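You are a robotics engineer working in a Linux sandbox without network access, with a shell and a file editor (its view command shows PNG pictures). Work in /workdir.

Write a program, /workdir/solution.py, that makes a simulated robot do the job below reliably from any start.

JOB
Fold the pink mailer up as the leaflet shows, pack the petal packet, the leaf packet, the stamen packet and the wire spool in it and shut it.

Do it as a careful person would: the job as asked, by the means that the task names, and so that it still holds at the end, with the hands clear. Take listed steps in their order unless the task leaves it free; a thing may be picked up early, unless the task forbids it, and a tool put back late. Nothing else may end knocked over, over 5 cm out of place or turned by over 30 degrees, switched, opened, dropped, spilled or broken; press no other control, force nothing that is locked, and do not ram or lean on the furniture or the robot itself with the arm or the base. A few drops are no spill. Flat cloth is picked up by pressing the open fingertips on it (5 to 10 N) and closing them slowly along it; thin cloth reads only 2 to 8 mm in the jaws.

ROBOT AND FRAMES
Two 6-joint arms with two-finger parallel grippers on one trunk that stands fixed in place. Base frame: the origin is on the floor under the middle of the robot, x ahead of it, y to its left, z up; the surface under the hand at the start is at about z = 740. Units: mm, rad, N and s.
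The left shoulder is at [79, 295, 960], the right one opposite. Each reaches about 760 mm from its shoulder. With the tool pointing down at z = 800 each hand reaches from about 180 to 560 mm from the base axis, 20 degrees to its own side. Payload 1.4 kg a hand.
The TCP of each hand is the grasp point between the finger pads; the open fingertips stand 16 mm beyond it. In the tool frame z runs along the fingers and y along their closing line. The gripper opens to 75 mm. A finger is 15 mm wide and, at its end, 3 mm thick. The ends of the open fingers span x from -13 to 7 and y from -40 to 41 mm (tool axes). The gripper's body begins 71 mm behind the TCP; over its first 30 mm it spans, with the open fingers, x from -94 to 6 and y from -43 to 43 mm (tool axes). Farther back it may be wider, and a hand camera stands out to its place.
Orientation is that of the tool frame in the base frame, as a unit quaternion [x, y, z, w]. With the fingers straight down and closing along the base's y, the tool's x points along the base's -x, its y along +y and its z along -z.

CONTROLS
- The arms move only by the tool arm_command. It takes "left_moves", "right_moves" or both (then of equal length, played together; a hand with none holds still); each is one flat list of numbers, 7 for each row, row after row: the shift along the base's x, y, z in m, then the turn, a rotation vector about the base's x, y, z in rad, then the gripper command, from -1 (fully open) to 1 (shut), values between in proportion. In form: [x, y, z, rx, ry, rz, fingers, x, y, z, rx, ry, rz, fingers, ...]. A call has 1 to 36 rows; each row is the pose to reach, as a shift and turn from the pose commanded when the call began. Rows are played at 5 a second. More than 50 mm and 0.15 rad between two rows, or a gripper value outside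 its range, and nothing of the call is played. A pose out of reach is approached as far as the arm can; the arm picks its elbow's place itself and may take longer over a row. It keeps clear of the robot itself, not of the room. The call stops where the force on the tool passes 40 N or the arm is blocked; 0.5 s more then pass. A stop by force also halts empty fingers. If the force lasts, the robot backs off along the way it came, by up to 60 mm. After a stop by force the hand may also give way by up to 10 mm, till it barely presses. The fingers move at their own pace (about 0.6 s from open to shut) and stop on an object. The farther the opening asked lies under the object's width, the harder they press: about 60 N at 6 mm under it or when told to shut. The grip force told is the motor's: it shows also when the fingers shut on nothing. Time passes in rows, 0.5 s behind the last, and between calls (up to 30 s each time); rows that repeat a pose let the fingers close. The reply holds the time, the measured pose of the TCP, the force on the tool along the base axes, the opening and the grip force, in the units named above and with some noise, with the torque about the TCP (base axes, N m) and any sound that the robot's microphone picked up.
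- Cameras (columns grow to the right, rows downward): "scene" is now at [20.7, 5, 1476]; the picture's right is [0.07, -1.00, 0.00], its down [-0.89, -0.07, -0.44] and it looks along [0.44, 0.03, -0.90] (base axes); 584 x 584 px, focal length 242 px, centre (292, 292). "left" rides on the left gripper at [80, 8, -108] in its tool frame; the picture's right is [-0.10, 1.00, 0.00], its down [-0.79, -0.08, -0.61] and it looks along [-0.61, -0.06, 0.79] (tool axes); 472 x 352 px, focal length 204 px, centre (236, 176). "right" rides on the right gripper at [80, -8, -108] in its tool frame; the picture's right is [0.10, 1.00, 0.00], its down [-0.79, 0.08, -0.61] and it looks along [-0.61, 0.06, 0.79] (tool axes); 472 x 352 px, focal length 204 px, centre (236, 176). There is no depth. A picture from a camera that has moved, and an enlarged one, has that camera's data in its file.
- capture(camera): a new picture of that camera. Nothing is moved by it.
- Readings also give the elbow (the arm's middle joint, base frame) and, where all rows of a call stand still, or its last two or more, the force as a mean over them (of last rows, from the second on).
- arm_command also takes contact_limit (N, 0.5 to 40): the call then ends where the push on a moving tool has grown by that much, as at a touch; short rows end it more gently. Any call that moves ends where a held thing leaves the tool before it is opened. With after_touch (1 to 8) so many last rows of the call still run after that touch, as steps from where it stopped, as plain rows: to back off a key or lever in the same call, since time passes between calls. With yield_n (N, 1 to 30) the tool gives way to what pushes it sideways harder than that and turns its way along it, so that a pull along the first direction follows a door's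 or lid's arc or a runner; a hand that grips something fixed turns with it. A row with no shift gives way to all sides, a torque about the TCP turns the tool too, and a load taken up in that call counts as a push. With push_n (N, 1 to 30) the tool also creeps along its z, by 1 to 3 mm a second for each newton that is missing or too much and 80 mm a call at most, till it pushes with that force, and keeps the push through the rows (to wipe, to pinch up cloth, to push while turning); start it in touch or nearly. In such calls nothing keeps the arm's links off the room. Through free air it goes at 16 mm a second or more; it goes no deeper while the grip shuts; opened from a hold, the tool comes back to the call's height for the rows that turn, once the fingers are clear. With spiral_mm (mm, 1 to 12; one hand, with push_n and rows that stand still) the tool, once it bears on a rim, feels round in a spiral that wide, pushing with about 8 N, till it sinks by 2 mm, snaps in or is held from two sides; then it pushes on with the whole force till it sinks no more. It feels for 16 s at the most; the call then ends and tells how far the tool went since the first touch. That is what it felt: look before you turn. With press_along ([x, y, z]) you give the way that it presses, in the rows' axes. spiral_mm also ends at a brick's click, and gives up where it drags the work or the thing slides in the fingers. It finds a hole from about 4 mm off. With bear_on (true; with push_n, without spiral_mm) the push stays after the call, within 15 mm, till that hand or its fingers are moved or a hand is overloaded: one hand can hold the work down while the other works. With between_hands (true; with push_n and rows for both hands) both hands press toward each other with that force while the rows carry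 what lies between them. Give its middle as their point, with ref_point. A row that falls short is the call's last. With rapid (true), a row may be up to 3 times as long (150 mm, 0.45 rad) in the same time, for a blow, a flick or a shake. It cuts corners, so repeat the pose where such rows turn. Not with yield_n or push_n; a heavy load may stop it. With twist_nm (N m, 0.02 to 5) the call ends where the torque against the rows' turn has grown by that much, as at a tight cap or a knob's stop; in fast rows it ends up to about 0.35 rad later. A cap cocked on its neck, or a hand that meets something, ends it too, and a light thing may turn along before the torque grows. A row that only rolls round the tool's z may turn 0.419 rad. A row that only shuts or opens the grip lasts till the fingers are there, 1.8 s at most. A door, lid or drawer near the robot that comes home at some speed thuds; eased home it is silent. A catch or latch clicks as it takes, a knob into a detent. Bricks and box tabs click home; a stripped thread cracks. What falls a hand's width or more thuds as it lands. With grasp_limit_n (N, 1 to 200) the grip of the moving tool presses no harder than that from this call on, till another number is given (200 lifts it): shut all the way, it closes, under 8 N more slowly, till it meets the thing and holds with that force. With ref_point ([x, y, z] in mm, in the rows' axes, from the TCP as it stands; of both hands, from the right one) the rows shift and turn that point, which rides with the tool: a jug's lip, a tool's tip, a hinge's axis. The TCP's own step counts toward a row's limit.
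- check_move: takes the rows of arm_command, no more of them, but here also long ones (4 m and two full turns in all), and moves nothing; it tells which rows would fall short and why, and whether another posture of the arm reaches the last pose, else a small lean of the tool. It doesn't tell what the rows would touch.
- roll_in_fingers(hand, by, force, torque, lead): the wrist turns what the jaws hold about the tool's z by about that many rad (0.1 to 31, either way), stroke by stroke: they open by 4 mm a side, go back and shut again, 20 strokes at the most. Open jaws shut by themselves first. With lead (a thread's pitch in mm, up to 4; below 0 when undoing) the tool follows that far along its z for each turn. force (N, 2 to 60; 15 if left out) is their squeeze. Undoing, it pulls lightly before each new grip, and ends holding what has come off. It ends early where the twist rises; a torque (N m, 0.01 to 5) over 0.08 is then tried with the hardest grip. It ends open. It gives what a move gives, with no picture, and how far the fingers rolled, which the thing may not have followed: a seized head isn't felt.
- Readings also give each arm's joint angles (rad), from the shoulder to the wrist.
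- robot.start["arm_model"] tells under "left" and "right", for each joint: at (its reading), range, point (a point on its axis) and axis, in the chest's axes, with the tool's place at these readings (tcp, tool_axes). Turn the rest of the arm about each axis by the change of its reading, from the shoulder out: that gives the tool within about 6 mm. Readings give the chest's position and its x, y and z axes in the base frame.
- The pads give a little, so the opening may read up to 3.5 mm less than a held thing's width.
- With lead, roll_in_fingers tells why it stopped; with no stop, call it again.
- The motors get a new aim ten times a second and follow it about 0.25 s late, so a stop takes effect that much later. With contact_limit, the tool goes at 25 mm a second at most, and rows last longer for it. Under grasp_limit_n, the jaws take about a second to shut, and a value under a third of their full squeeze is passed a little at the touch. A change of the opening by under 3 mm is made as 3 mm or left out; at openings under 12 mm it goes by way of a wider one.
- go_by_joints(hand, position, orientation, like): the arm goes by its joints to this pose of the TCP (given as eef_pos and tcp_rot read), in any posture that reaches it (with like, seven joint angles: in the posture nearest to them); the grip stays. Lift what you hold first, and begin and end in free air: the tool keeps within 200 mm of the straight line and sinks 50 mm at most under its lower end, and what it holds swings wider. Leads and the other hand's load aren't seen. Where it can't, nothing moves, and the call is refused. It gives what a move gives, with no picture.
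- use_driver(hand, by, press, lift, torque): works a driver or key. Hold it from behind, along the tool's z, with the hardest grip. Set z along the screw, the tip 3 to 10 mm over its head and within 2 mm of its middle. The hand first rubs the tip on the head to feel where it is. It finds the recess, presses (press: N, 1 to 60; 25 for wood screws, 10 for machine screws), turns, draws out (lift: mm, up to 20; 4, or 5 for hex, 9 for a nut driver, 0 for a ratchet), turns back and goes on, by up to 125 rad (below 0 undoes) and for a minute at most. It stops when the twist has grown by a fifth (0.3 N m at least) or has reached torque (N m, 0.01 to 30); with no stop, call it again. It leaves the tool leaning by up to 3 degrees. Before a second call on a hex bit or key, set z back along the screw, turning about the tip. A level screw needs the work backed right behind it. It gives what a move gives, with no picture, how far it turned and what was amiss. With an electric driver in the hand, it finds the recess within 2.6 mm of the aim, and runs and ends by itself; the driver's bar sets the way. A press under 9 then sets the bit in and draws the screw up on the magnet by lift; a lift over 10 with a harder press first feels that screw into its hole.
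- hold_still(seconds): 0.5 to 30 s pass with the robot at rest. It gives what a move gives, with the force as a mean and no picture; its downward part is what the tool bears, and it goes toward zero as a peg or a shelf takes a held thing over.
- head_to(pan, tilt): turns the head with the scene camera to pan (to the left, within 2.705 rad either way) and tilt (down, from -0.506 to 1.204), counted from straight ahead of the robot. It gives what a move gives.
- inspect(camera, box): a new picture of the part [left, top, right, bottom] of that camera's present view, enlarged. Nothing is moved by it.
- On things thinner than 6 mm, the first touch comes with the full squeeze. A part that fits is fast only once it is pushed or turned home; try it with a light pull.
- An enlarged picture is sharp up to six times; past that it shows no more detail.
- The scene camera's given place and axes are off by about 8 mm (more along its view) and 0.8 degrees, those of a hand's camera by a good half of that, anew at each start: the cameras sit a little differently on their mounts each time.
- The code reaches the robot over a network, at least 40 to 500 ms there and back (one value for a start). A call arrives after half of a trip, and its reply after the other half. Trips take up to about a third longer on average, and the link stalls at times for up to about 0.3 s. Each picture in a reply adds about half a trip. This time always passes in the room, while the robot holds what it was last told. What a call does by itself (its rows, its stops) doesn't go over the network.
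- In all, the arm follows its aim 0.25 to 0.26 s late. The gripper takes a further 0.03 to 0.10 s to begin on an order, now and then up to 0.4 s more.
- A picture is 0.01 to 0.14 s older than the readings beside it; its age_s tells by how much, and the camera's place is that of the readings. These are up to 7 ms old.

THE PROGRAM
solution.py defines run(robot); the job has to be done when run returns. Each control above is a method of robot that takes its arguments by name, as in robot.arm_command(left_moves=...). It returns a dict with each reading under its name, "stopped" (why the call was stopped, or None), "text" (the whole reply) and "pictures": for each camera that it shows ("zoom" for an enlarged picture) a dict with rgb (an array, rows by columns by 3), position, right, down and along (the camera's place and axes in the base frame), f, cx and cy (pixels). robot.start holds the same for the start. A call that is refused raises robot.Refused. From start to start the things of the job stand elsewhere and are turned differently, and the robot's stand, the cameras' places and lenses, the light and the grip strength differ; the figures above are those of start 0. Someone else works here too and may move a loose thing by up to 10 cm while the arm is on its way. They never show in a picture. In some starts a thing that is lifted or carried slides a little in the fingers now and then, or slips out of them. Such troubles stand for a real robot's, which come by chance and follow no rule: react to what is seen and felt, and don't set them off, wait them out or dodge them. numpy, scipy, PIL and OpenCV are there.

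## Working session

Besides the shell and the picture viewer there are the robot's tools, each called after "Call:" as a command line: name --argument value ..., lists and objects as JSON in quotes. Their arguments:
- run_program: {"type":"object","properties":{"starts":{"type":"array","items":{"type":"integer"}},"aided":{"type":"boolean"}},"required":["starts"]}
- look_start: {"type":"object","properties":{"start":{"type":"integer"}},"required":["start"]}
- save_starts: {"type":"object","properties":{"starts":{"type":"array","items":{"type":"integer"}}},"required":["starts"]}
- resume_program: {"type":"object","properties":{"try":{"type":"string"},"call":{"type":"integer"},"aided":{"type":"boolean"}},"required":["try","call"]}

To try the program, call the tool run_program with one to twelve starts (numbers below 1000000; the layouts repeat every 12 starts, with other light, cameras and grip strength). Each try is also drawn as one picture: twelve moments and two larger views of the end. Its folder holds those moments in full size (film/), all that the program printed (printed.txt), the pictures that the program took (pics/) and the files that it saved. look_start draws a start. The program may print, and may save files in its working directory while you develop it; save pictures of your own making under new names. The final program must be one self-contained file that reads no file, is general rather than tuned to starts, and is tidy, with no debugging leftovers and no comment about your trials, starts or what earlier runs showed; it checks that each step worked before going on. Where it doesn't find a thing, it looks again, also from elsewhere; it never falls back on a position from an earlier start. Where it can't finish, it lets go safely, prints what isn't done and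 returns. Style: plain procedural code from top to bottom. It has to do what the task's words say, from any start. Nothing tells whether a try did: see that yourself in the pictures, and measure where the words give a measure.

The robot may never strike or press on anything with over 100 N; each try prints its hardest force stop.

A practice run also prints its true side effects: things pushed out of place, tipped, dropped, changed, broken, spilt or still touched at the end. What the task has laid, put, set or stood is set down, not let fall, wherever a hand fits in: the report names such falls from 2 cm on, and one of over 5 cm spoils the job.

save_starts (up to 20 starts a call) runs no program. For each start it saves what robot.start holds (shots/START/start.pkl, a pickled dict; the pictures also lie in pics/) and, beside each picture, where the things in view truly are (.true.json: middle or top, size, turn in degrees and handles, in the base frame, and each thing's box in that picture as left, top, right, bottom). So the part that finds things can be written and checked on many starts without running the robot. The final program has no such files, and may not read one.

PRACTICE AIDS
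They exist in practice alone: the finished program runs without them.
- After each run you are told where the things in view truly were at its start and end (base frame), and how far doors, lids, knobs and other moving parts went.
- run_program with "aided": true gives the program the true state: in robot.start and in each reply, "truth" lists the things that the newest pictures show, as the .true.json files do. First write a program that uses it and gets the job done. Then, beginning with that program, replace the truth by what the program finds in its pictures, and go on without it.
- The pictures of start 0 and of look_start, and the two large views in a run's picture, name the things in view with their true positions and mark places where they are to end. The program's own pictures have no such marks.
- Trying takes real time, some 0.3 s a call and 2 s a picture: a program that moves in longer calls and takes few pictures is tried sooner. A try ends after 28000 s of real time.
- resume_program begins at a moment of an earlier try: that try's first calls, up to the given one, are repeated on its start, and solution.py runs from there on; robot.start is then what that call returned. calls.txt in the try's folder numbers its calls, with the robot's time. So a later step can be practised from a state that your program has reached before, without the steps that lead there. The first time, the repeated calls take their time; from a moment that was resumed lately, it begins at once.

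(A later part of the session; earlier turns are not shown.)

```bash
cd /workdir; ls dev; cat dev/lib3.py
```

```text
a2.py
a3.py
a4.py
a5.py
a6.py
a7.py
a8.py
a9.py
cal.pkl
cal_const.py
card.py
devlib.py
dry.py
e1.py
e10.py
e11.py
e12.py
e13.py
e14.py
e15.py
e2.py
e3.py
e4.py
e5.py
e6.py
e7.py
e8.py
e9.py
geo.py
kin.py
lg.sh
lib0.py
lib1.py
lib2.py
lib3.py
mk.sh
mont.py
plot.py
steps.py
t1.py
t2.py
t3.py
vis0.py
import numpy as np, cv2
from scipy.spatial.transform import Rotation as Rot
np.set_printoptions(precision=1, suppress=True, linewidth=200)
TABLE=740.0
TIP=np.array([0,0,16.0]); UP=np.array([0,0,1.0])
HANDS=('left','right'); SIDE={'left':1,'right':-1}; OTHER={'left':'right','right':'left'}
KP=np.array([80,80,80,10,10,10.])
BAND=np.array([5.5,20,14.5,12,12,11.5])/1000
BIAS=np.array([0,-2,-2,0,0,0])/1000
FLEX=0.125/KP; BACK=-0.0017
J6=[0,1,3,4,5,6]
S={}; W=dict
LOG=open('log.txt','w') if __name__!='__main__' else None
class Stop(Exception): pass
def log(*a): print(*a,file=LOG,flush=True)
def V(*a): return np.array(a,float)
def unit(v): v=np.asarray(v,float); return v/np.linalg.norm(v)
def wrap(a,period=360): return (a+period/2)%period-period/2
def rodr(a,t):
    K=np.array([[0,-a[2],a[1]],[a[2],0,-a[0]],[-a[1],a[0],0]]); return np.eye(3)+np.sin(t)*K+(1-np.cos(t))*K@K
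def rot(axis,deg): return rodr(unit(axis),np.radians(deg))
def rvec(R): return Rot.from_matrix(R).as_rotvec()
def cs(deg): return V(np.cos(np.radians(deg)),np.sin(np.radians(deg)),0)
def frame(z,y):
    z=unit(z); y=np.asarray(y,float); y=unit(y-z*(y@z)); return np.column_stack([np.cross(y,z),y,z])
def hand(az=0,lean_to=0,lean=0):
    return rot(cs(lean_to+90),lean)@rot(UP,az)@np.diag([-1.,1,-1])
def arm_model(start,h):
    m=start['arm_model'][h]
    return dict(at=np.array(m['at'])[J6],rng=np.clip(np.array(m['range'])[J6]+[.06,-.06],[[-9],[-9],[.3],[-9],[-9],[-9]],9),pt=np.array(m['point'])[J6]+[0,0,960.],
                ax=np.array([unit(m['axis'][j]) for j in J6]),tcp=np.array(m['tcp'])+[0,0,960.],R=Rot.from_matrix(np.array(m['tool_axes']).T).as_matrix())
def fk(m,q,jac=False):
    R=np.eye(3); t=np.zeros(3); ax=[]; pt=[]
    for j in range(6):
        ax.append(R@m['ax'][j]); pt.append(R@m['pt'][j]+t)
        Rj=rodr(m['ax'][j],q[j]-m['at'][j])
        t=t+R@(m['pt'][j]-Rj@m['pt'][j]); R=R@Rj
    Rt=R@m['R']; p=R@m['tcp']+t+Rt@TIP
    if not jac: return p,Rt
    ax=np.array(ax); pt=np.array(pt)
    return p,Rt,np.vstack([np.cross(ax,p-pt).T,ax.T]),pt
def ik(m,p,R,q):
    """Joint angles for a tip pose; at a joint limit the hand's lean gives way before its place does."""
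    q=np.array(q,float); w=V(1,1,1,40,40,40); lo,hi=m['rng'].T
    for _ in range(80):
        pp,RR,J,_=fk(m,q,True)
        e=np.r_[p-pp,rvec(R@RR.T)]*w; J=J*w[:,None]; pull=J.T@e
        J=J*~(((q<=lo)&(pull<0))|((q>=hi)&(pull>0)))
        d=np.linalg.solve(J.T@J+(1+e@e/20)*np.eye(6),J.T@e)
        if np.abs(d).max()<2e-5: break
        q=np.clip(q+d*min(1,0.3/np.abs(d).max()),lo,hi)
    return q,np.linalg.norm(e[:3]),np.degrees(np.linalg.norm(e[3:])/40)
def solve(h,p,R):
    m=S[h]['t']; tries=[]
    for roll in(0,-1.5,1.5):
        tries.append(ik(m,p,R,V(m['at'][0],.3,1.6,1.0,1.57,roll)))
        if tries[-1][1]+tries[-1][2]<.2: break
    return min(tries,key=lambda t:t[1]+t[2])
def grav(m,q):
    p,R,J,pt=fk(m,q,True); ax=J[3:].T
    com=np.array([(pt[1]+pt[2])/2,(pt[2]+pt[3])/2,(pt[3]+pt[4])/2,(pt[4]+pt[5])/2,pt[5]+R@[0,0,45]]); w=np.array([1.4,1.0,.45,.4,.75])*9.81/1000
    arm=np.array([(w[max(j-1,0):,None]*(com[max(j-1,0):]-pt[j])).sum(0) for j in range(6)])
    return ax[:,1]*arm[:,0]-ax[:,0]*arm[:,1]
def true_model(m,x):
    x=np.array(x); Rb=Rot.from_rotvec(x[15:18]).as_matrix(); o=m['pt'][0]
    return dict(at=m['at']-x[:6],rng=m['rng'],pt=(m['pt']-o)@Rb.T+o+x[12:15],ax=m['ax']@Rb.T,tcp=Rb@(m['tcp']-o)+o+x[12:15],R=Rb@m['R'])
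def read(h):
    R=Rot.from_quat(S['last'][h+'_tcp_rot']).as_matrix()
    return np.array(S['last'][h+'_eef_pos'])+R@TIP,R
def joints(h): return np.array(S['last'][h+'_joint angles'])[J6]
def link_angles(h):
    a=S[h]; q=joints(h); return q+FLEX*grav(a['m'],q)+BACK*a['s']
def where(h): return fk(S[h]['t'],link_angles(h))
def set_cal(h,x):
    a=S[h]; a['t']=true_model(a['m'],x); a['x']=np.array(x); a['qd']=link_angles(h); a['p'],a['R']=where(h)
def init(robot,model=None):
    S['robot']=robot; S['last']=robot.start
    for h in HANDS:
        S[h]=dict(m=arm_model(model or robot.start,h),qc=joints(h),cmd=read(h),g=robot.start[h+'_opening'],F=V(0,0,0),at=V(0,0,0),s=np.zeros(6),off=np.zeros(6))
        set_cal(h,np.zeros(18))
def expand(h,way,speed):
    a=S[h]; out=[]; p0,R0,g0,F0,q,at=a['p'],a['R'],a['g'],a['F'],a['qd'],a['at']
    for w in way:
        p,R,g,F=np.asarray(w.get('p',p0),float)+w.get('by',0),w.get('R',R0),w.get('g',g0),np.asarray(w.get('F',F0),float)
        at=np.asarray(w.get('at',at),float); rv=rvec(R@R0.T); sp=w.get('v',speed); q0=q
        turn=np.linalg.norm(rv)
        if w.get('swing'): q1=solve(h,p,R)[0]; turn=max(turn,np.abs(q1-q0).max()); a['off']=np.zeros(6)
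        n=w.get('n') or int(max(1,np.ceil(np.linalg.norm(p-p0)/sp),np.ceil(turn/min(0.13,sp*0.008))))
        ts=list(np.arange(1,n+1)/n)
        if w is way[-1] and 'n' not in w and np.linalg.norm(p-p0)/n+200*turn/n>8: ts[-1:]=1-V(.4,.12,0)/n
        for t in ts:
            k=t*n; pk,Rk=p0+(p-p0)*t,Rot.from_rotvec(rv*t).as_matrix()@R0
            if w.get('swing') and t<1: q=q0+(q1-q0)*t; Rk=fk(a['t'],q)[1]
            q,e,er=ik(a['t'],pk,Rk,q)
            if e>2 or er>4 and (t==1 or not w.get('swing')): log('UNREACHABLE',h,pk,round(e),round(er),q*10); assert e<25
            out.append(dict(qd=q,p=pk,R=Rk,g=g,at=at,F=F0+(F-F0)*k/n))
        p0,R0,g0,F0=p,R,g,F
    return out
def compensate(h,rows):
    a=S[h]; q=a['qd']; s=a['s'].copy(); m=a['m']
    for r in rows:
        s=np.clip(s+(r['qd']-q)/0.0015,-1,1); q=r['qd']
        J=fk(m,q,True)[2]
        r['s']=s; r['qc']=np.clip(q+a['off']-FLEX*grav(m,q)+s*(BAND-BACK)+BIAS+J.T@np.r_[r['F'],np.cross(r['R']@r['at'],r['F'])]/1000*(1/KP+FLEX),m['rng'][:,0]-0.05,m['rng'][:,1]+0.05)
def tcp(c): return c[0]-c[1]@TIP
def play(rows,**kw):
    n=max(len(v) for v in rows.values())
    for h in rows: rows[h]+=[dict(rows[h][-1]) for _ in range(n-len(rows[h]))]; compensate(h,rows[h])
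    fine={h:[] for h in rows}
    for i in range(n):
        prev={h:(fine[h][-1] if fine[h] else S[h]) for h in rows}; k=1
        for h in rows:
            c=rows[h][i]['cmd']=fk(S[h]['m'],rows[h][i]['qc'])
            k=max(k,np.linalg.norm(tcp(c)-tcp(prev[h]['cmd']))/46,np.linalg.norm(rvec(c[1]@prev[h]['cmd'][1].T))/0.14)
        k=int(np.ceil(k))
        for h in rows:
            for j in range(1,k):
                qc=prev[h]['qc']+(rows[h][i]['qc']-prev[h]['qc'])*j/k
                fine[h].append(dict(rows[h][i],qc=qc,cmd=fk(S[h]['m'],qc)))
            fine[h].append(rows[h][i])
    for i in range(0,len(fine[h]),36):
        args={}
        for h in rows:
            c0=S[h]['cmd']
            args[h+'_moves']=[float(x) for r in fine[h][i:i+36] for x in [*(tcp(r['cmd'])-tcp(c0))/1000,*rvec(r['cmd'][1]@c0[1].T),np.clip(1-2*r['g']/75,-1,1)]]
        if 'dry' in S: S['dry']({h:fine[h][i:i+36] for h in rows})
        r=S['last']=S['robot'].arm_command(**args,**kw); S['calls']=S.get('calls',0)+1
        for h in rows: S[h].update(fine[h][i:i+36][-1])
        extra=[l for l in r['text'].splitlines() if not l.startswith(('time_s','left_','right_','chest','head pan','left joints','right joints','stops so far'))]
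        if extra: log('NOTE',r['time_s'],extra)
        if r.get('stopped') or any('short' in l or 'reach' in l for l in extra):
            for h in HANDS: sync(h)
            raise Stop(r.get('stopped'))
    return r
def move(ways,speed=30,**kw):
    return play({h:expand(h,w if isinstance(w,list) else [w],speed) for h,w in ways.items()},**kw)
def settle(*hands,tol=1.0):
    for _ in range(3):
        todo=[h for h in hands if np.linalg.norm(where(h)[0]-fk(S[h]['t'],S[h]['qd'])[0])>tol]
        if 'dbg' in S: log('   settle',[where(h)[0]-S[h]['p'] for h in hands])
        if not todo: return
        for h in todo:
            a=S[h]; e=a['qd']-link_angles(h); big=np.abs(e)>0.0012
            a['off']=a['off']+np.clip(e,-.015,.015)*(big&(e*a['s']>0)); a['s']=np.where(big,np.sign(e),a['s'])
        move({h:W(n=1) for h in todo})
def force(h):
    a=S[h]; q=joints(h); J=fk(a['m'],q,True)[2][:3]/1000
    w=1/(KP*BAND)
    return np.linalg.lstsq(J.T*w[:,None],(a['qc']-a['off']-BIAS-a['s']*BAND-q)*KP*w,rcond=None)[0]
def proj(c,P):
    d=np.asarray(P,float)-c['position']; z=d@c['along']
    return np.stack([c['cx']+c['f']*(d@c['right'])/z,c['cy']+c['f']*(d@c['down'])/z],-1)
def B(X,Y,Z=0.):
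    x,y,a=S['box']; return V(x+X*np.cos(a)-Y*np.sin(a),y+X*np.sin(a)+Y*np.cos(a),TABLE+Z)
def D(X,Y,Z=0.): return B(X,Y,Z)-B(0,0,0)
def unB(p): return V(*[(p-B(0,0))@D(*e) for e in np.eye(3)])
def psi(): return wrap(np.degrees(S['box'][2])+90)
def H(h,az=0,lean_to=0,lean=0):
    """hand() in the mailer's frame, written for the left hand and mirrored for the right."""
    return hand(psi()+SIDE[h]*az,psi()+SIDE[h]*lean_to,lean)
def P(h,out,Y,Z=0.):
    """A point of the mailer's frame, `out` mm toward this hand's own side."""
    return B(-SIDE[h]*out,Y,Z)
def sync(h):
    a=S[h]; p,R=read(h)
    r=S['last']=S['robot'].go_by_joints(hand=h,position=[float(v) for v in p-R@TIP],orientation=Rot.from_matrix(R).as_quat().tolist(),like=S['last'][h+'_joint angles'])
    a['cmd']=(p,R); a['qc']=ik(a['m'],p,R,joints(h))[0]; a['s']=np.zeros(6); a['off']=np.zeros(6); a['F']=V(0,0,0); set_cal(h,a['x'])
```

```bash
cd /workdir/dev; cat card.py; cat devlib.py; cat steps.py; cat e15.py; cat mk.sh lg.sh; cat cal_const.py
```

```text
def mirrored(pts): return [(-x,y) for x,y in pts[::-1]]
def both(pts): return pts+mirrored(pts)
PANELS={'base':(None,None,None,both([(98.3,-56.5),(98.3,56.5)])),
 'front':('base',(0,-56.5),(0,-1),both([(0.1,-107.5),(7.4,-110.6),(10.5,-118),(94.8,-118),(94.8,-56.5)])),
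 'back':('base',(0,56.5),(0,1),both([(94.8,56.5),(94.8,117.5),(86.8,119.5)])),
 'lid':('back',(0,119.5),(0,1),both([(86.8,119.5),(86.8,229.6)])),
 'tuck':('lid',(0,229.6),(0,1),both([(81.8,229.6),(81.8,266.5),(79.2,276),(72.2,283.6),(62,286.6)]))}
for s,k in((1,'R'),(-1,'L')):
    for name,parent,x,pts in(('outer','base',98.3,[(98.3,-57.8),(161.2,-57.8),(161.2,57.8),(98.3,57.8)]),('top','outer'+k,161.2,[(161.2,-53.8),(168,-53.8),(168,53.8),(161.2,53.8)]),
        ('inner','top'+k,168,[(168,-53.8),(227.6,-50.4),(227.6,50.4),(168,53.8)]),('frontear','front',94.8,[(94.8,-116.5),(122,-114.6),(146,-100.8),(146,-63),(142.5,-59.5),(94.8,-59.5)]),
        ('backear','back',94.8,[(94.8,59.5),(142.5,59.5),(146,63),(146,101.3),(122,115.6),(94.8,117.5)]),('wing','lid',86.8,[(86.8,122),(99,124.6),(114.2,134.7),(126.8,149),(140.2,168.5),(140.2,203.7),(86.8,222.6)])):
        PANELS[name+k]=(parent,(s*x,0),(s,0),pts if s>0 else mirrored(pts))
def panel_frame(name,ang,box):
    parent,hinge,out,_=PANELS[name]
    if parent is None: return rodr([0,0,1],box[2]),V(box[0],box[1],TABLE+1.5)
    R,t=panel_frame(parent,ang,box); Rh=rodr([out[1],-out[0],0],np.radians(ang.get(name,0))); o=V(*hinge,0)
    return R@Rh,t+R@(o-Rh@o)
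def on(name,X,Y,Z=0.,**ang):
    R,t=panel_frame(name,{**S.get('ang',{}),**ang},S['box']); return t+R@V(X,Y,Z)
SHORT={'front wall':'front','back wall':'back','lid':'lid','tuck flap':'tuck'}
for _s,_k in(('left','L'),('right','R')):
    SHORT.update({_s+' outer wall':'outer'+_k,_s+' wall top':'top'+_k,_s+' inner wall':'inner'+_k,_s+' front ear':'frontear'+_k,_s+' back ear':'backear'+_k,_s+' lid wing':'wing'+_k})
def st(tag='',*hands):
    r=S['last']
    if 'dry' in S: S['mark'](tag); return
    for h in hands:
        p,R=where(h); a=S[h]
        log(tag,h[0],'at',unB(p),'err',unB(p)-unB(a['p']),'rot%.0f'%np.degrees(np.linalg.norm(rvec(R@a['R'].T))),'F',unB(B(0,0)+force(h)),'W%.0f'%np.linalg.norm(r[h+'_wrist_force']),'op',r[h+'_opening'])
    angles(r,'' if hands else tag)
def angles(r,tag=''):
    d={SHORT.get(t['name'].replace('pink mailer ',''),t['name']):round(t['now']) for t in r.get('truth',[]) if 'now' in t}
    old=S.setdefault('shown',{}); ch={k:v for k,v in d.items() if abs(v-old.get(k,0))>1}; old.update(ch)
    b=[(t['centre'],t['yaw'],t['tilt']) for t in r.get('truth',[]) if t['name']=='pink mailer']
    log('   ',tag,' '.join('%s=%d'%kv for kv in ch.items()),b if b!=S.get('shownb') else ''); S['shownb']=b
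    return d
def zoom(P,mm):
    if 'dry' in S: return {}
    if 'scene' not in S: S['scene']=S['robot'].start['pictures'].get('scene') or S['robot'].capture(camera='scene')['pictures']['scene']
    c=S['scene']
    u,v=proj(c,P); s=mm*c['f']/np.linalg.norm(np.asarray(P)-c['position'])/2
    return S['robot'].inspect(camera='scene',box=[int(u-s),int(v-s),int(u+s),int(v+s)])
def look(tag='',mm=560,**expect):
    if 'dry' in S: S['ang'].update(expect); return
    r=zoom(B(0,40,20),mm); S['ang'].update(angles(r,'LOOK %s call %d t=%.0f'%(tag,S.get('calls',0),r.get('time_s',0))))
    for t in r.get('truth',[]):
        if t['name']=='pink mailer': S['box']=[t['centre'][0],t['centre'][1],np.radians(t['yaw'])]
def setup(robot,s=0,box=(365,81,-89),**ang):
    init(robot,AM[s]); S['box']=[box[0],box[1],np.radians(box[2])]; S['ang']=ang
    for h in HANDS: set_cal(h,CAL[s][h])
    if robot.start['time_s']>0:
        for h in HANDS: sync(h)
def tipzoom(h,w=70):
    if 'dry' in S: return
    R=np.array([[-0.10*SIDE[h],1,0],[-.79,-.08*SIDE[h],-.61],[-.61,-.06*SIDE[h],.79]]); d=R@(V(0,0,16)-V(80,8*SIDE[h],-108)); u,v=236+204*d[0]/d[2],176+204*d[1]/d[2]
    return S['robot'].inspect(camera=h,box=[int(u-w),int(v-w/2),int(u+w),int(v+w/2)])
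def je(tag,h='left'):
    a=S[h]; log(tag,'err',where(h)[0]-a['p'],'e*s',np.round((a['qd']-link_angles(h))*1000*np.sign(a['s']+1e-9)),'s',a['s'],'off',np.round(a['off']*1000))
def wait(s):
    S['last']=S['robot'].hold_still(seconds=s); S['calls']=S.get('calls',0)+1
def rest(*hands):
    move({h:W(p=V(300,SIDE[h]*330,900),R=hand(),F=(0,0,0),swing=1) for h in hands or HANDS},speed=40)
def rise(h,z):
    """Way point straight above the hand's present place."""
    return W(p=V(*S[h]['p'][:2],max(S[h]['p'][2],TABLE+z)))
def slide_blank(goal):
    """Press two fingertips on the card and carry it to the pose `goal`, by 50 degrees at the most."""
    start=np.array(S['box']); turn=np.clip(wrap(np.degrees(goal[2]-start[2])),-50,50); yaw=start[2]+np.radians(turn)
    pivot=V(0,45,0); c0=B(*pivot); c1=V(goal[0],goal[1],TABLE)+rodr(UP,goal[2])@pivot
    upright=S['ang'].get('back',0)>30
    spot={h:(P(h,150,-5,3) if upright else B(0,15,3)+SIDE[h]*100*cs(90-turn/2)) for h in HANDS}
    R={h:hand(0,SIDE[h]*135,22) for h in HANDS}
    move({h:[W(p=spot[h]+UP*60,R=R[h],g=0,swing=1),W(p=spot[h]+UP*8)] for h in HANDS})
    path={h:[c0+(c1-c0)*t+rot(UP,turn*t)@(spot[h]-c0) for t in np.linspace(0,1,9)] for h in HANDS}
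    n=int(max(np.linalg.norm(path[h][1]-path[h][0]) for h in HANDS)/12)+1
    move({h:[W(p=spot[h],n=2),W(F=-UP*3.5,n=2)]+[W(p=b,F=-UP*3.5+1.6*unit(b-a+1e-6),n=n) for a,b in zip(path[h],path[h][1:])]+[W(n=1)] for h in HANDS}); st('slid',*HANDS)
    move({h:[W(F=(0,0,0),n=2),W(by=UP*50,v=20)] for h in HANDS})
    if 'dry' in S: S['box']=[*(c1-rodr(UP,yaw)@pivot)[:2],yaw]
def place_blank(x,y,lid):
    goal=V(x,y,np.radians(lid-90))
    for _ in range(6):
        if np.linalg.norm(goal[:2]-S['box'][:2])<15 and abs(wrap(psi()-lid))<5: return
        slide_blank(goal); rest(); look('placed')
def arc(hinge,way,t,r,off):
    """(across, height) of a point r mm out on a wall folded by t degrees and `off` mm behind it."""
    c,s=cs(t)[:2]; return hinge+way*(r*c+off*s),1.5+r*s-off*c
def T(az=0,lean_to=0,lean=0): return hand(psi()+az,psi()+lean_to,lean)
def spring(t,length,rest=0):
    """Moment (N mm) of a crease of this length that rests at `rest` degrees and is folded to t."""
    return length*np.radians(np.clip(t-rest,0,17+0.37*max(t-17,0)))
def lower_finger(p,R,g):
    s=np.sign(R[2,1])*g/2; return W(p=p+R[:,1]*s,R=R,g=g,at=[0,-s,0])
def hold(k,p,R,via=(0,0,60),F=16):
    move({k:[W(p=p+D(*via),R=R,g=0,at=(0,0,0),swing=1),W(p=p+UP*3,v=20)]},grasp_limit_n=200)
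    move({k:[W(p=p-UP*2,n=2),W(F=-UP*3,n=2),W(F=-UP*F,n=4)]}); st('hold',k)
def front_wall():
    L,Rt=HANDS; pin=B(68,-118-7+75,3)
    def rolled(a,g=75):
        R=rot(D(-1,0),a-2.3)@T(90); return W(p=pin-R[:,1]*np.sign(R[:,1]@D(0,1))*g/2,R=R)
    w=rolled(0); Rs=T(90,180,68); inner=np.sign(w['R'][:,1]@D(0,1))
    move({Rt:[W(p=w['p']+UP*70,R=w['R'],g=75,swing=1),W(p=w['p']+UP*4,v=20)],L:[W(lower_finger(B(-68,-135,60),Rs,75),swing=1),W(lower_finger(B(-68,-130,8),Rs,75),v=20)]}); st('ready',L,Rt)
    move({Rt:[W(p=w['p'],n=2),W(F=-UP*15,n=3),W(n=1),W(rolled(0,70),g=0,n=6)]},grasp_limit_n=10); st('shut',Rt)
    g=S['last'][Rt+'_opening'] if 'dry' not in S else 66
    move({Rt:[W(rolled(a,g),at=[0,inner*33,0],n=1) for a in(7,14,20)],L:[W(n=4),W(lower_finger(B(-68,-100,8),Rs,75),n=2),W(by=UP*3,n=1)]}); st('under',L,Rt)
    move({Rt:[W(by=D(0,-7,2),g=75,F=(0,0,0),n=4),W(by=D(0,15,50))]}); st('released')
    hold(Rt,B(0,26,3),T(90,-30,25))
    def way(ts,R,g,rest=0):
        return [W(lower_finger(B(-60,*arc(-56.5,-1,t,48,3+(g==0))),R(t),g),F=spring(t,205,rest)/48*D(0,*cs(90-t)[:2]),v=12,ang={'front':t}) for t in ts]
    flat=lambda t:Rs; steep=lambda t:T(90,180,np.clip(180-t,48,55))
    for ts in((25,35,50),(65,80,95)): move({L:way(ts,flat,75)}); st(ts[-1],L,Rt)
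    move({L:way((80,65,50),flat,75,50)+[W(lower_finger(B(-60,-125,25),Rs,75)),W(p=B(-60,-125,25),R=steep(0),g=0)]}); st('back',L)
    for ts in((45,65,80,100),(110,120,130),(138,145)): move({L:way(ts,steep,0,50)}); st(ts[-1],L,Rt)
    zoom(B(0,0,60),400); wait(6); st('held',L,Rt)
    move({L:way((130,115,100,85,70),steep,0,85)+[W(by=D(0,-30,70),ang={})],Rt:[W(n=10),W(F=(0,0,0),n=2),W(by=UP*90,ang={'front':86})]}); st('off')
def lift_front(k,X,z):
    R=T(-90 if psi()>-30 and k=='left' else 90)
    move({k:[W(p=B(X,-58,100),R=R,g=60,at=(0,0,0),swing=1),W(p=B(X,-58,25),v=20)]})
    move({k:[W(g=0,n=5),W(by=D(0,0,z),v=15,ang={'skip':1})]},grasp_limit_n=30); st('lifted',k)
    return R
def put_and_hold(k,X,R):
    move({k:[W(p=B(X,-58,25),v=15,ang={'skip':1})]}); st('put',k)
    inner=np.sign(R[:,1]@D(0,1))
    move({k:[W(g=75,n=4),W(p=B(X,-58,9),R=rot(D(-1,0),5)@R,v=8),W(by=-UP*4,n=2),W(F=-UP*16,at=[0,inner*39,0],n=4)]}); st('hold',k)
def back_wall():
    L,Rt=HANDS; Rs=T(0,-90,68); no={'skip':1}
    move({Rt:[W(lower_finger(B(158,172,70),Rs,75),swing=1),W(lower_finger(B(154,172,8),Rs,75),v=20)]}); st('ready',Rt)
    R=lift_front(L,-25,90)
    move({Rt:[W(lower_finger(B(*p),Rs,75),v=10,ang=no) for p in((112,172,8),(78,165,16))]}); st('under',Rt); zoom(B(0,60,40),450)
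    put_and_hold(L,-25,R); zoom(B(0,60,40),450)
    def push(t,r,rest): return (spring(t,205,rest)+24*cs(t)[0])/r*D(0,*cs(90+t)[:2])
    def side(ts,rest=0):
        r=lambda t:np.interp(t,[10,80],[105,80])
        return [W(lower_finger(B(74,*arc(56.5,1,t,r(t),3)),rot(D(1,0),max(0,t-30)*.55)@Rs,75),F=push(t,r(t),rest),v=12,ang={'wingR':25,'back':t}) for t in ts]
    for ts in((20,35,50),(65,80,95)): move({Rt:side(ts)}); st(ts[-1],L,Rt)
    zoom(B(0,0,60),400)
    move({Rt:side((80,65,50,35),50)+[W(by=D(85,0,0),F=(0,0,0),ang={})]}); st('off',Rt); S['ang'].update(back=45)
    def behind(ts,rest):
        return [W(p=B(0,*arc(56.5,1,t,52,6)),R=T(60,-25,np.interp(t,[45,75,110,140],[62,65,55,40])),g=0,F=push(t,52,rest),v=12,ang={'back':t,'lid':min(0,110-t)}) for t in ts]
    w=behind([40],99)[0]
    move({Rt:[W(p=B(150,230,60),R=w['R'],g=0,at=(0,0,0),swing=1),W(p=w['p']+D(0,70,5)),W(p=w['p'],v=15)]}); st('behind',Rt); zoom(B(0,60,60),450)
    for ts in((55,70,85,100),(110,120,130),(138,147)): move({Rt:behind(ts,45)}); st(ts[-1],L,Rt)
    zoom(B(0,0,60),400); wait(6); st('held',L,Rt)
    move({Rt:behind((130,115,100,85,70),85)+[W(by=D(60,70,10),F=(0,0,0),ang={})]}); st('off',Rt)
    move({L:[W(F=(0,0,0),n=2),W(by=D(0,-5,90),ang={'back':86,'lid':-15})]})
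def run(robot):
    setup(robot,box=(385,33,-148),front=80)
    back_wall(); rest(); look('K',back=86,lid=-15,wingR=30)
#!/bin/bash
cd /workdir/dev; cat "$@" > ../solution.py
#!/bin/bash
d=$(ls -d /workdir/runs/* | tail -1); cat $d/log.txt $d/printed.txt 2>/dev/null; date
CAL={0: {"scene": [-12.3842, 7.0498, -4.6258, -0.0102, -0.0153, -0.011], "left": [-0.005, -0.0111, 0.0107, -0.025, -0.0227, -0.0125, -2.7725, -0.2947, 0.4624, 0.0016, 0.0048, 0.0002, -0.8115, 1.4345, -2.4612, 0.0003, -0.0205, 0.0004], "right": [-0.0071, -0.0078, -0.0145, 0.0086, -0.0014, -0.0034, -2.7595, -0.5677, 0.9155, 0.0063, 0.0024, 0.0003, -3.7152, 3.0674, -9.4602, 0.0028, -0.0244, -0.0006]}, 5: {"scene": [-3.5535, -9.7439, -16.9098, 0.0199, 0.0032, -0.0004], "left": [-0.0101, -0.0064, -0.0038, -0.1066, -0.0117, 0.0119, 1.446, 0.2544, -2.1879, 0.0008, -0.0024, -0.0001, -25.0927, -2.743, -2.1689, 0.0024, -0.0194, 0.0009], "right": [-0.015, 0.0095, -0.0091, 0.0668, -0.026, 0.022, -0.0131, -1.0579, 5.173, -0.0021, -0.0023, 0.0008, 13.0411, -0.2982, -10.0289, 0.0114, -0.0328, -0.0014]}}
AM={0: {'arm_model': {'left': {'at': [0.24347, 0.18047, 0.0, 1.74952, 1.21073, 1.58005, 0.23562], 'range': [[-2.58309, 3.01942], [-1.53589, 2.05949], [0.0, 0.0], [0.03491, 3.05433], [-1.53589, 1.53589], [0.03491, 3.10669], [-2.05949, 2.05949]], 'point': [[60.0, 300.0, -40.9], [79.4, 295.2, 0.0], [79.4, 295.2, 0.0], [125.4, 283.7, 259.7], [368.5, 223.3, 229.8], [406.9, 213.8, 155.8], [368.6, 223.7, 120.5]], 'axis': [[0.0, 0.0, -1.0], [0.2411, 0.9705, 0.0], [0.0, 0.0, 0.0], [0.2411, 0.9705, 0.0], [0.2411, 0.9705, 0.0], [0.9705, -0.2411, 0.0008], [-0.0031, -0.0089, 1.0]], 'slides': [False, False, False, False, False, False, False], 'tcp': [325.0, 225.2, -10.7], 'tool_axes': [[-1.0, 0.0079, -0.003], [0.0079, 0.9999, 0.0089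], [0.0031, 0.0089, -1.0]]}, 'right': {'at': [0.72169, 0.1871, 0.0, 1.56573, 1.38632, 1.55945, 0.70913], 'range': [[-2.58309, 3.01942], [-1.53589, 2.05949], [0.0, 0.0], [0.03491, 3.05433], [-1.53589, 1.53589], [0.03491, 3.10669], [-2.05949, 2.05949]], 'point': [[60.0, -300.0, -40.9], [75.0, -286.8, 0.0], [75.0, -286.8, 0.0], [111.9, -254.3, 259.4], [300.9, -88.0, 274.0], [330.7, -61.8, 200.1], [300.9, -87.5, 164.8]], 'axis': [[0.0, 0.0, 1.0], [-0.6606, 0.7507, 0.0], [0.0, 0.0, 0.0], [-0.6606, 0.7507, 0.0], [-0.6606, 0.7507, 0.0], [-0.7507, -0.6606, -0.0024], [-0.0057, 0.0101, -0.9999]], 'slides': [False, False, False, False, False, False, False], 'tcp': [256.1, -86.8, 34.0], 'tool_axes': [[-0.9999, -0.0126, 0.0055], [-0.0125, 0.9999, 0.0102], [-0.0057, 0.0101, -0.9999]]}}}, 5: {'arm_model': {'left': {'at': [0.29409, 0.2597, 0.0, 1.65143, 1.2528, 1.57115, 0.28676], 'range': [[-2.58309, 3.01942], [-1.53589, 2.05949], [0.0, 0.0], [0.03491, 3.05433], [-1.53589, 1.53589], [0.03491, 3.10669], [-2.05949, 2.05949]], 'point': [[60.0, 300.0, -40.9], [79.1, 294.2, 0.0], [79.1, 294.2, 0.0], [144.0, 274.5, 255.2], [384.2, 201.8, 229.9], [420.4, 190.8, 155.1], [381.9, 202.5, 120.7]], 'axis': [[0.0, 0.0, -1.0], [0.2899, 0.9571, 0.0], [0.0, 0.0, 0.0], [0.2899, 0.9571, 0.0], [0.2899, 0.9571, 0.0], [0.9568, -0.2898, -0.0223], [0.0212, -0.0068, 0.9998]], 'slides': [False, False, False, False, False, False, False], 'tcp': [335.1, 203.7, -9.4], 'tool_axes': [[-0.9997, 0.0073, 0.0213], [0.0075, 1.0, 0.0066], [-0.0212, 0.0068, -0.9998]]}, 'right': {'at': [0.54838, 0.28414, 0.0, 1.4097, 1.4474, 1.56067, 0.53233], 'range': [[-2.58309, 3.01942], [-1.53589, 2.05949], [0.0, 0.0], [0.03491, 3.05433], [-1.53589, 1.53589], [0.03491, 3.10669], [-2.05949, 2.05949]], 'point': [[60.0, -300.0, -40.9], [77.1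, -289.6, 0.0], [77.1, -289.6, 0.0], [140.2, -251.0, 253.4], [354.0, -120.4, 282.9], [387.7, -99.8, 208.9], [353.8, -120.1, 173.6]], 'axis': [[0.0, 0.0, 1.0], [-0.5214, 0.8533, 0.0], [0.0, 0.0, 0.0], [-0.5214, 0.8533, 0.0], [-0.5214, 0.8533, 0.0], [-0.8533, -0.5214, -0.0003], [-0.0051, 0.0088, -0.9999]], 'slides': [False, False, False, False, False, False, False], 'tcp': [309.2, -119.6, 42.8], 'tool_axes': [[-0.9999, -0.0161, 0.0049], [-0.0161, 0.9998, 0.0089], [-0.0051, 0.0088, -0.9999]]}}}}
```

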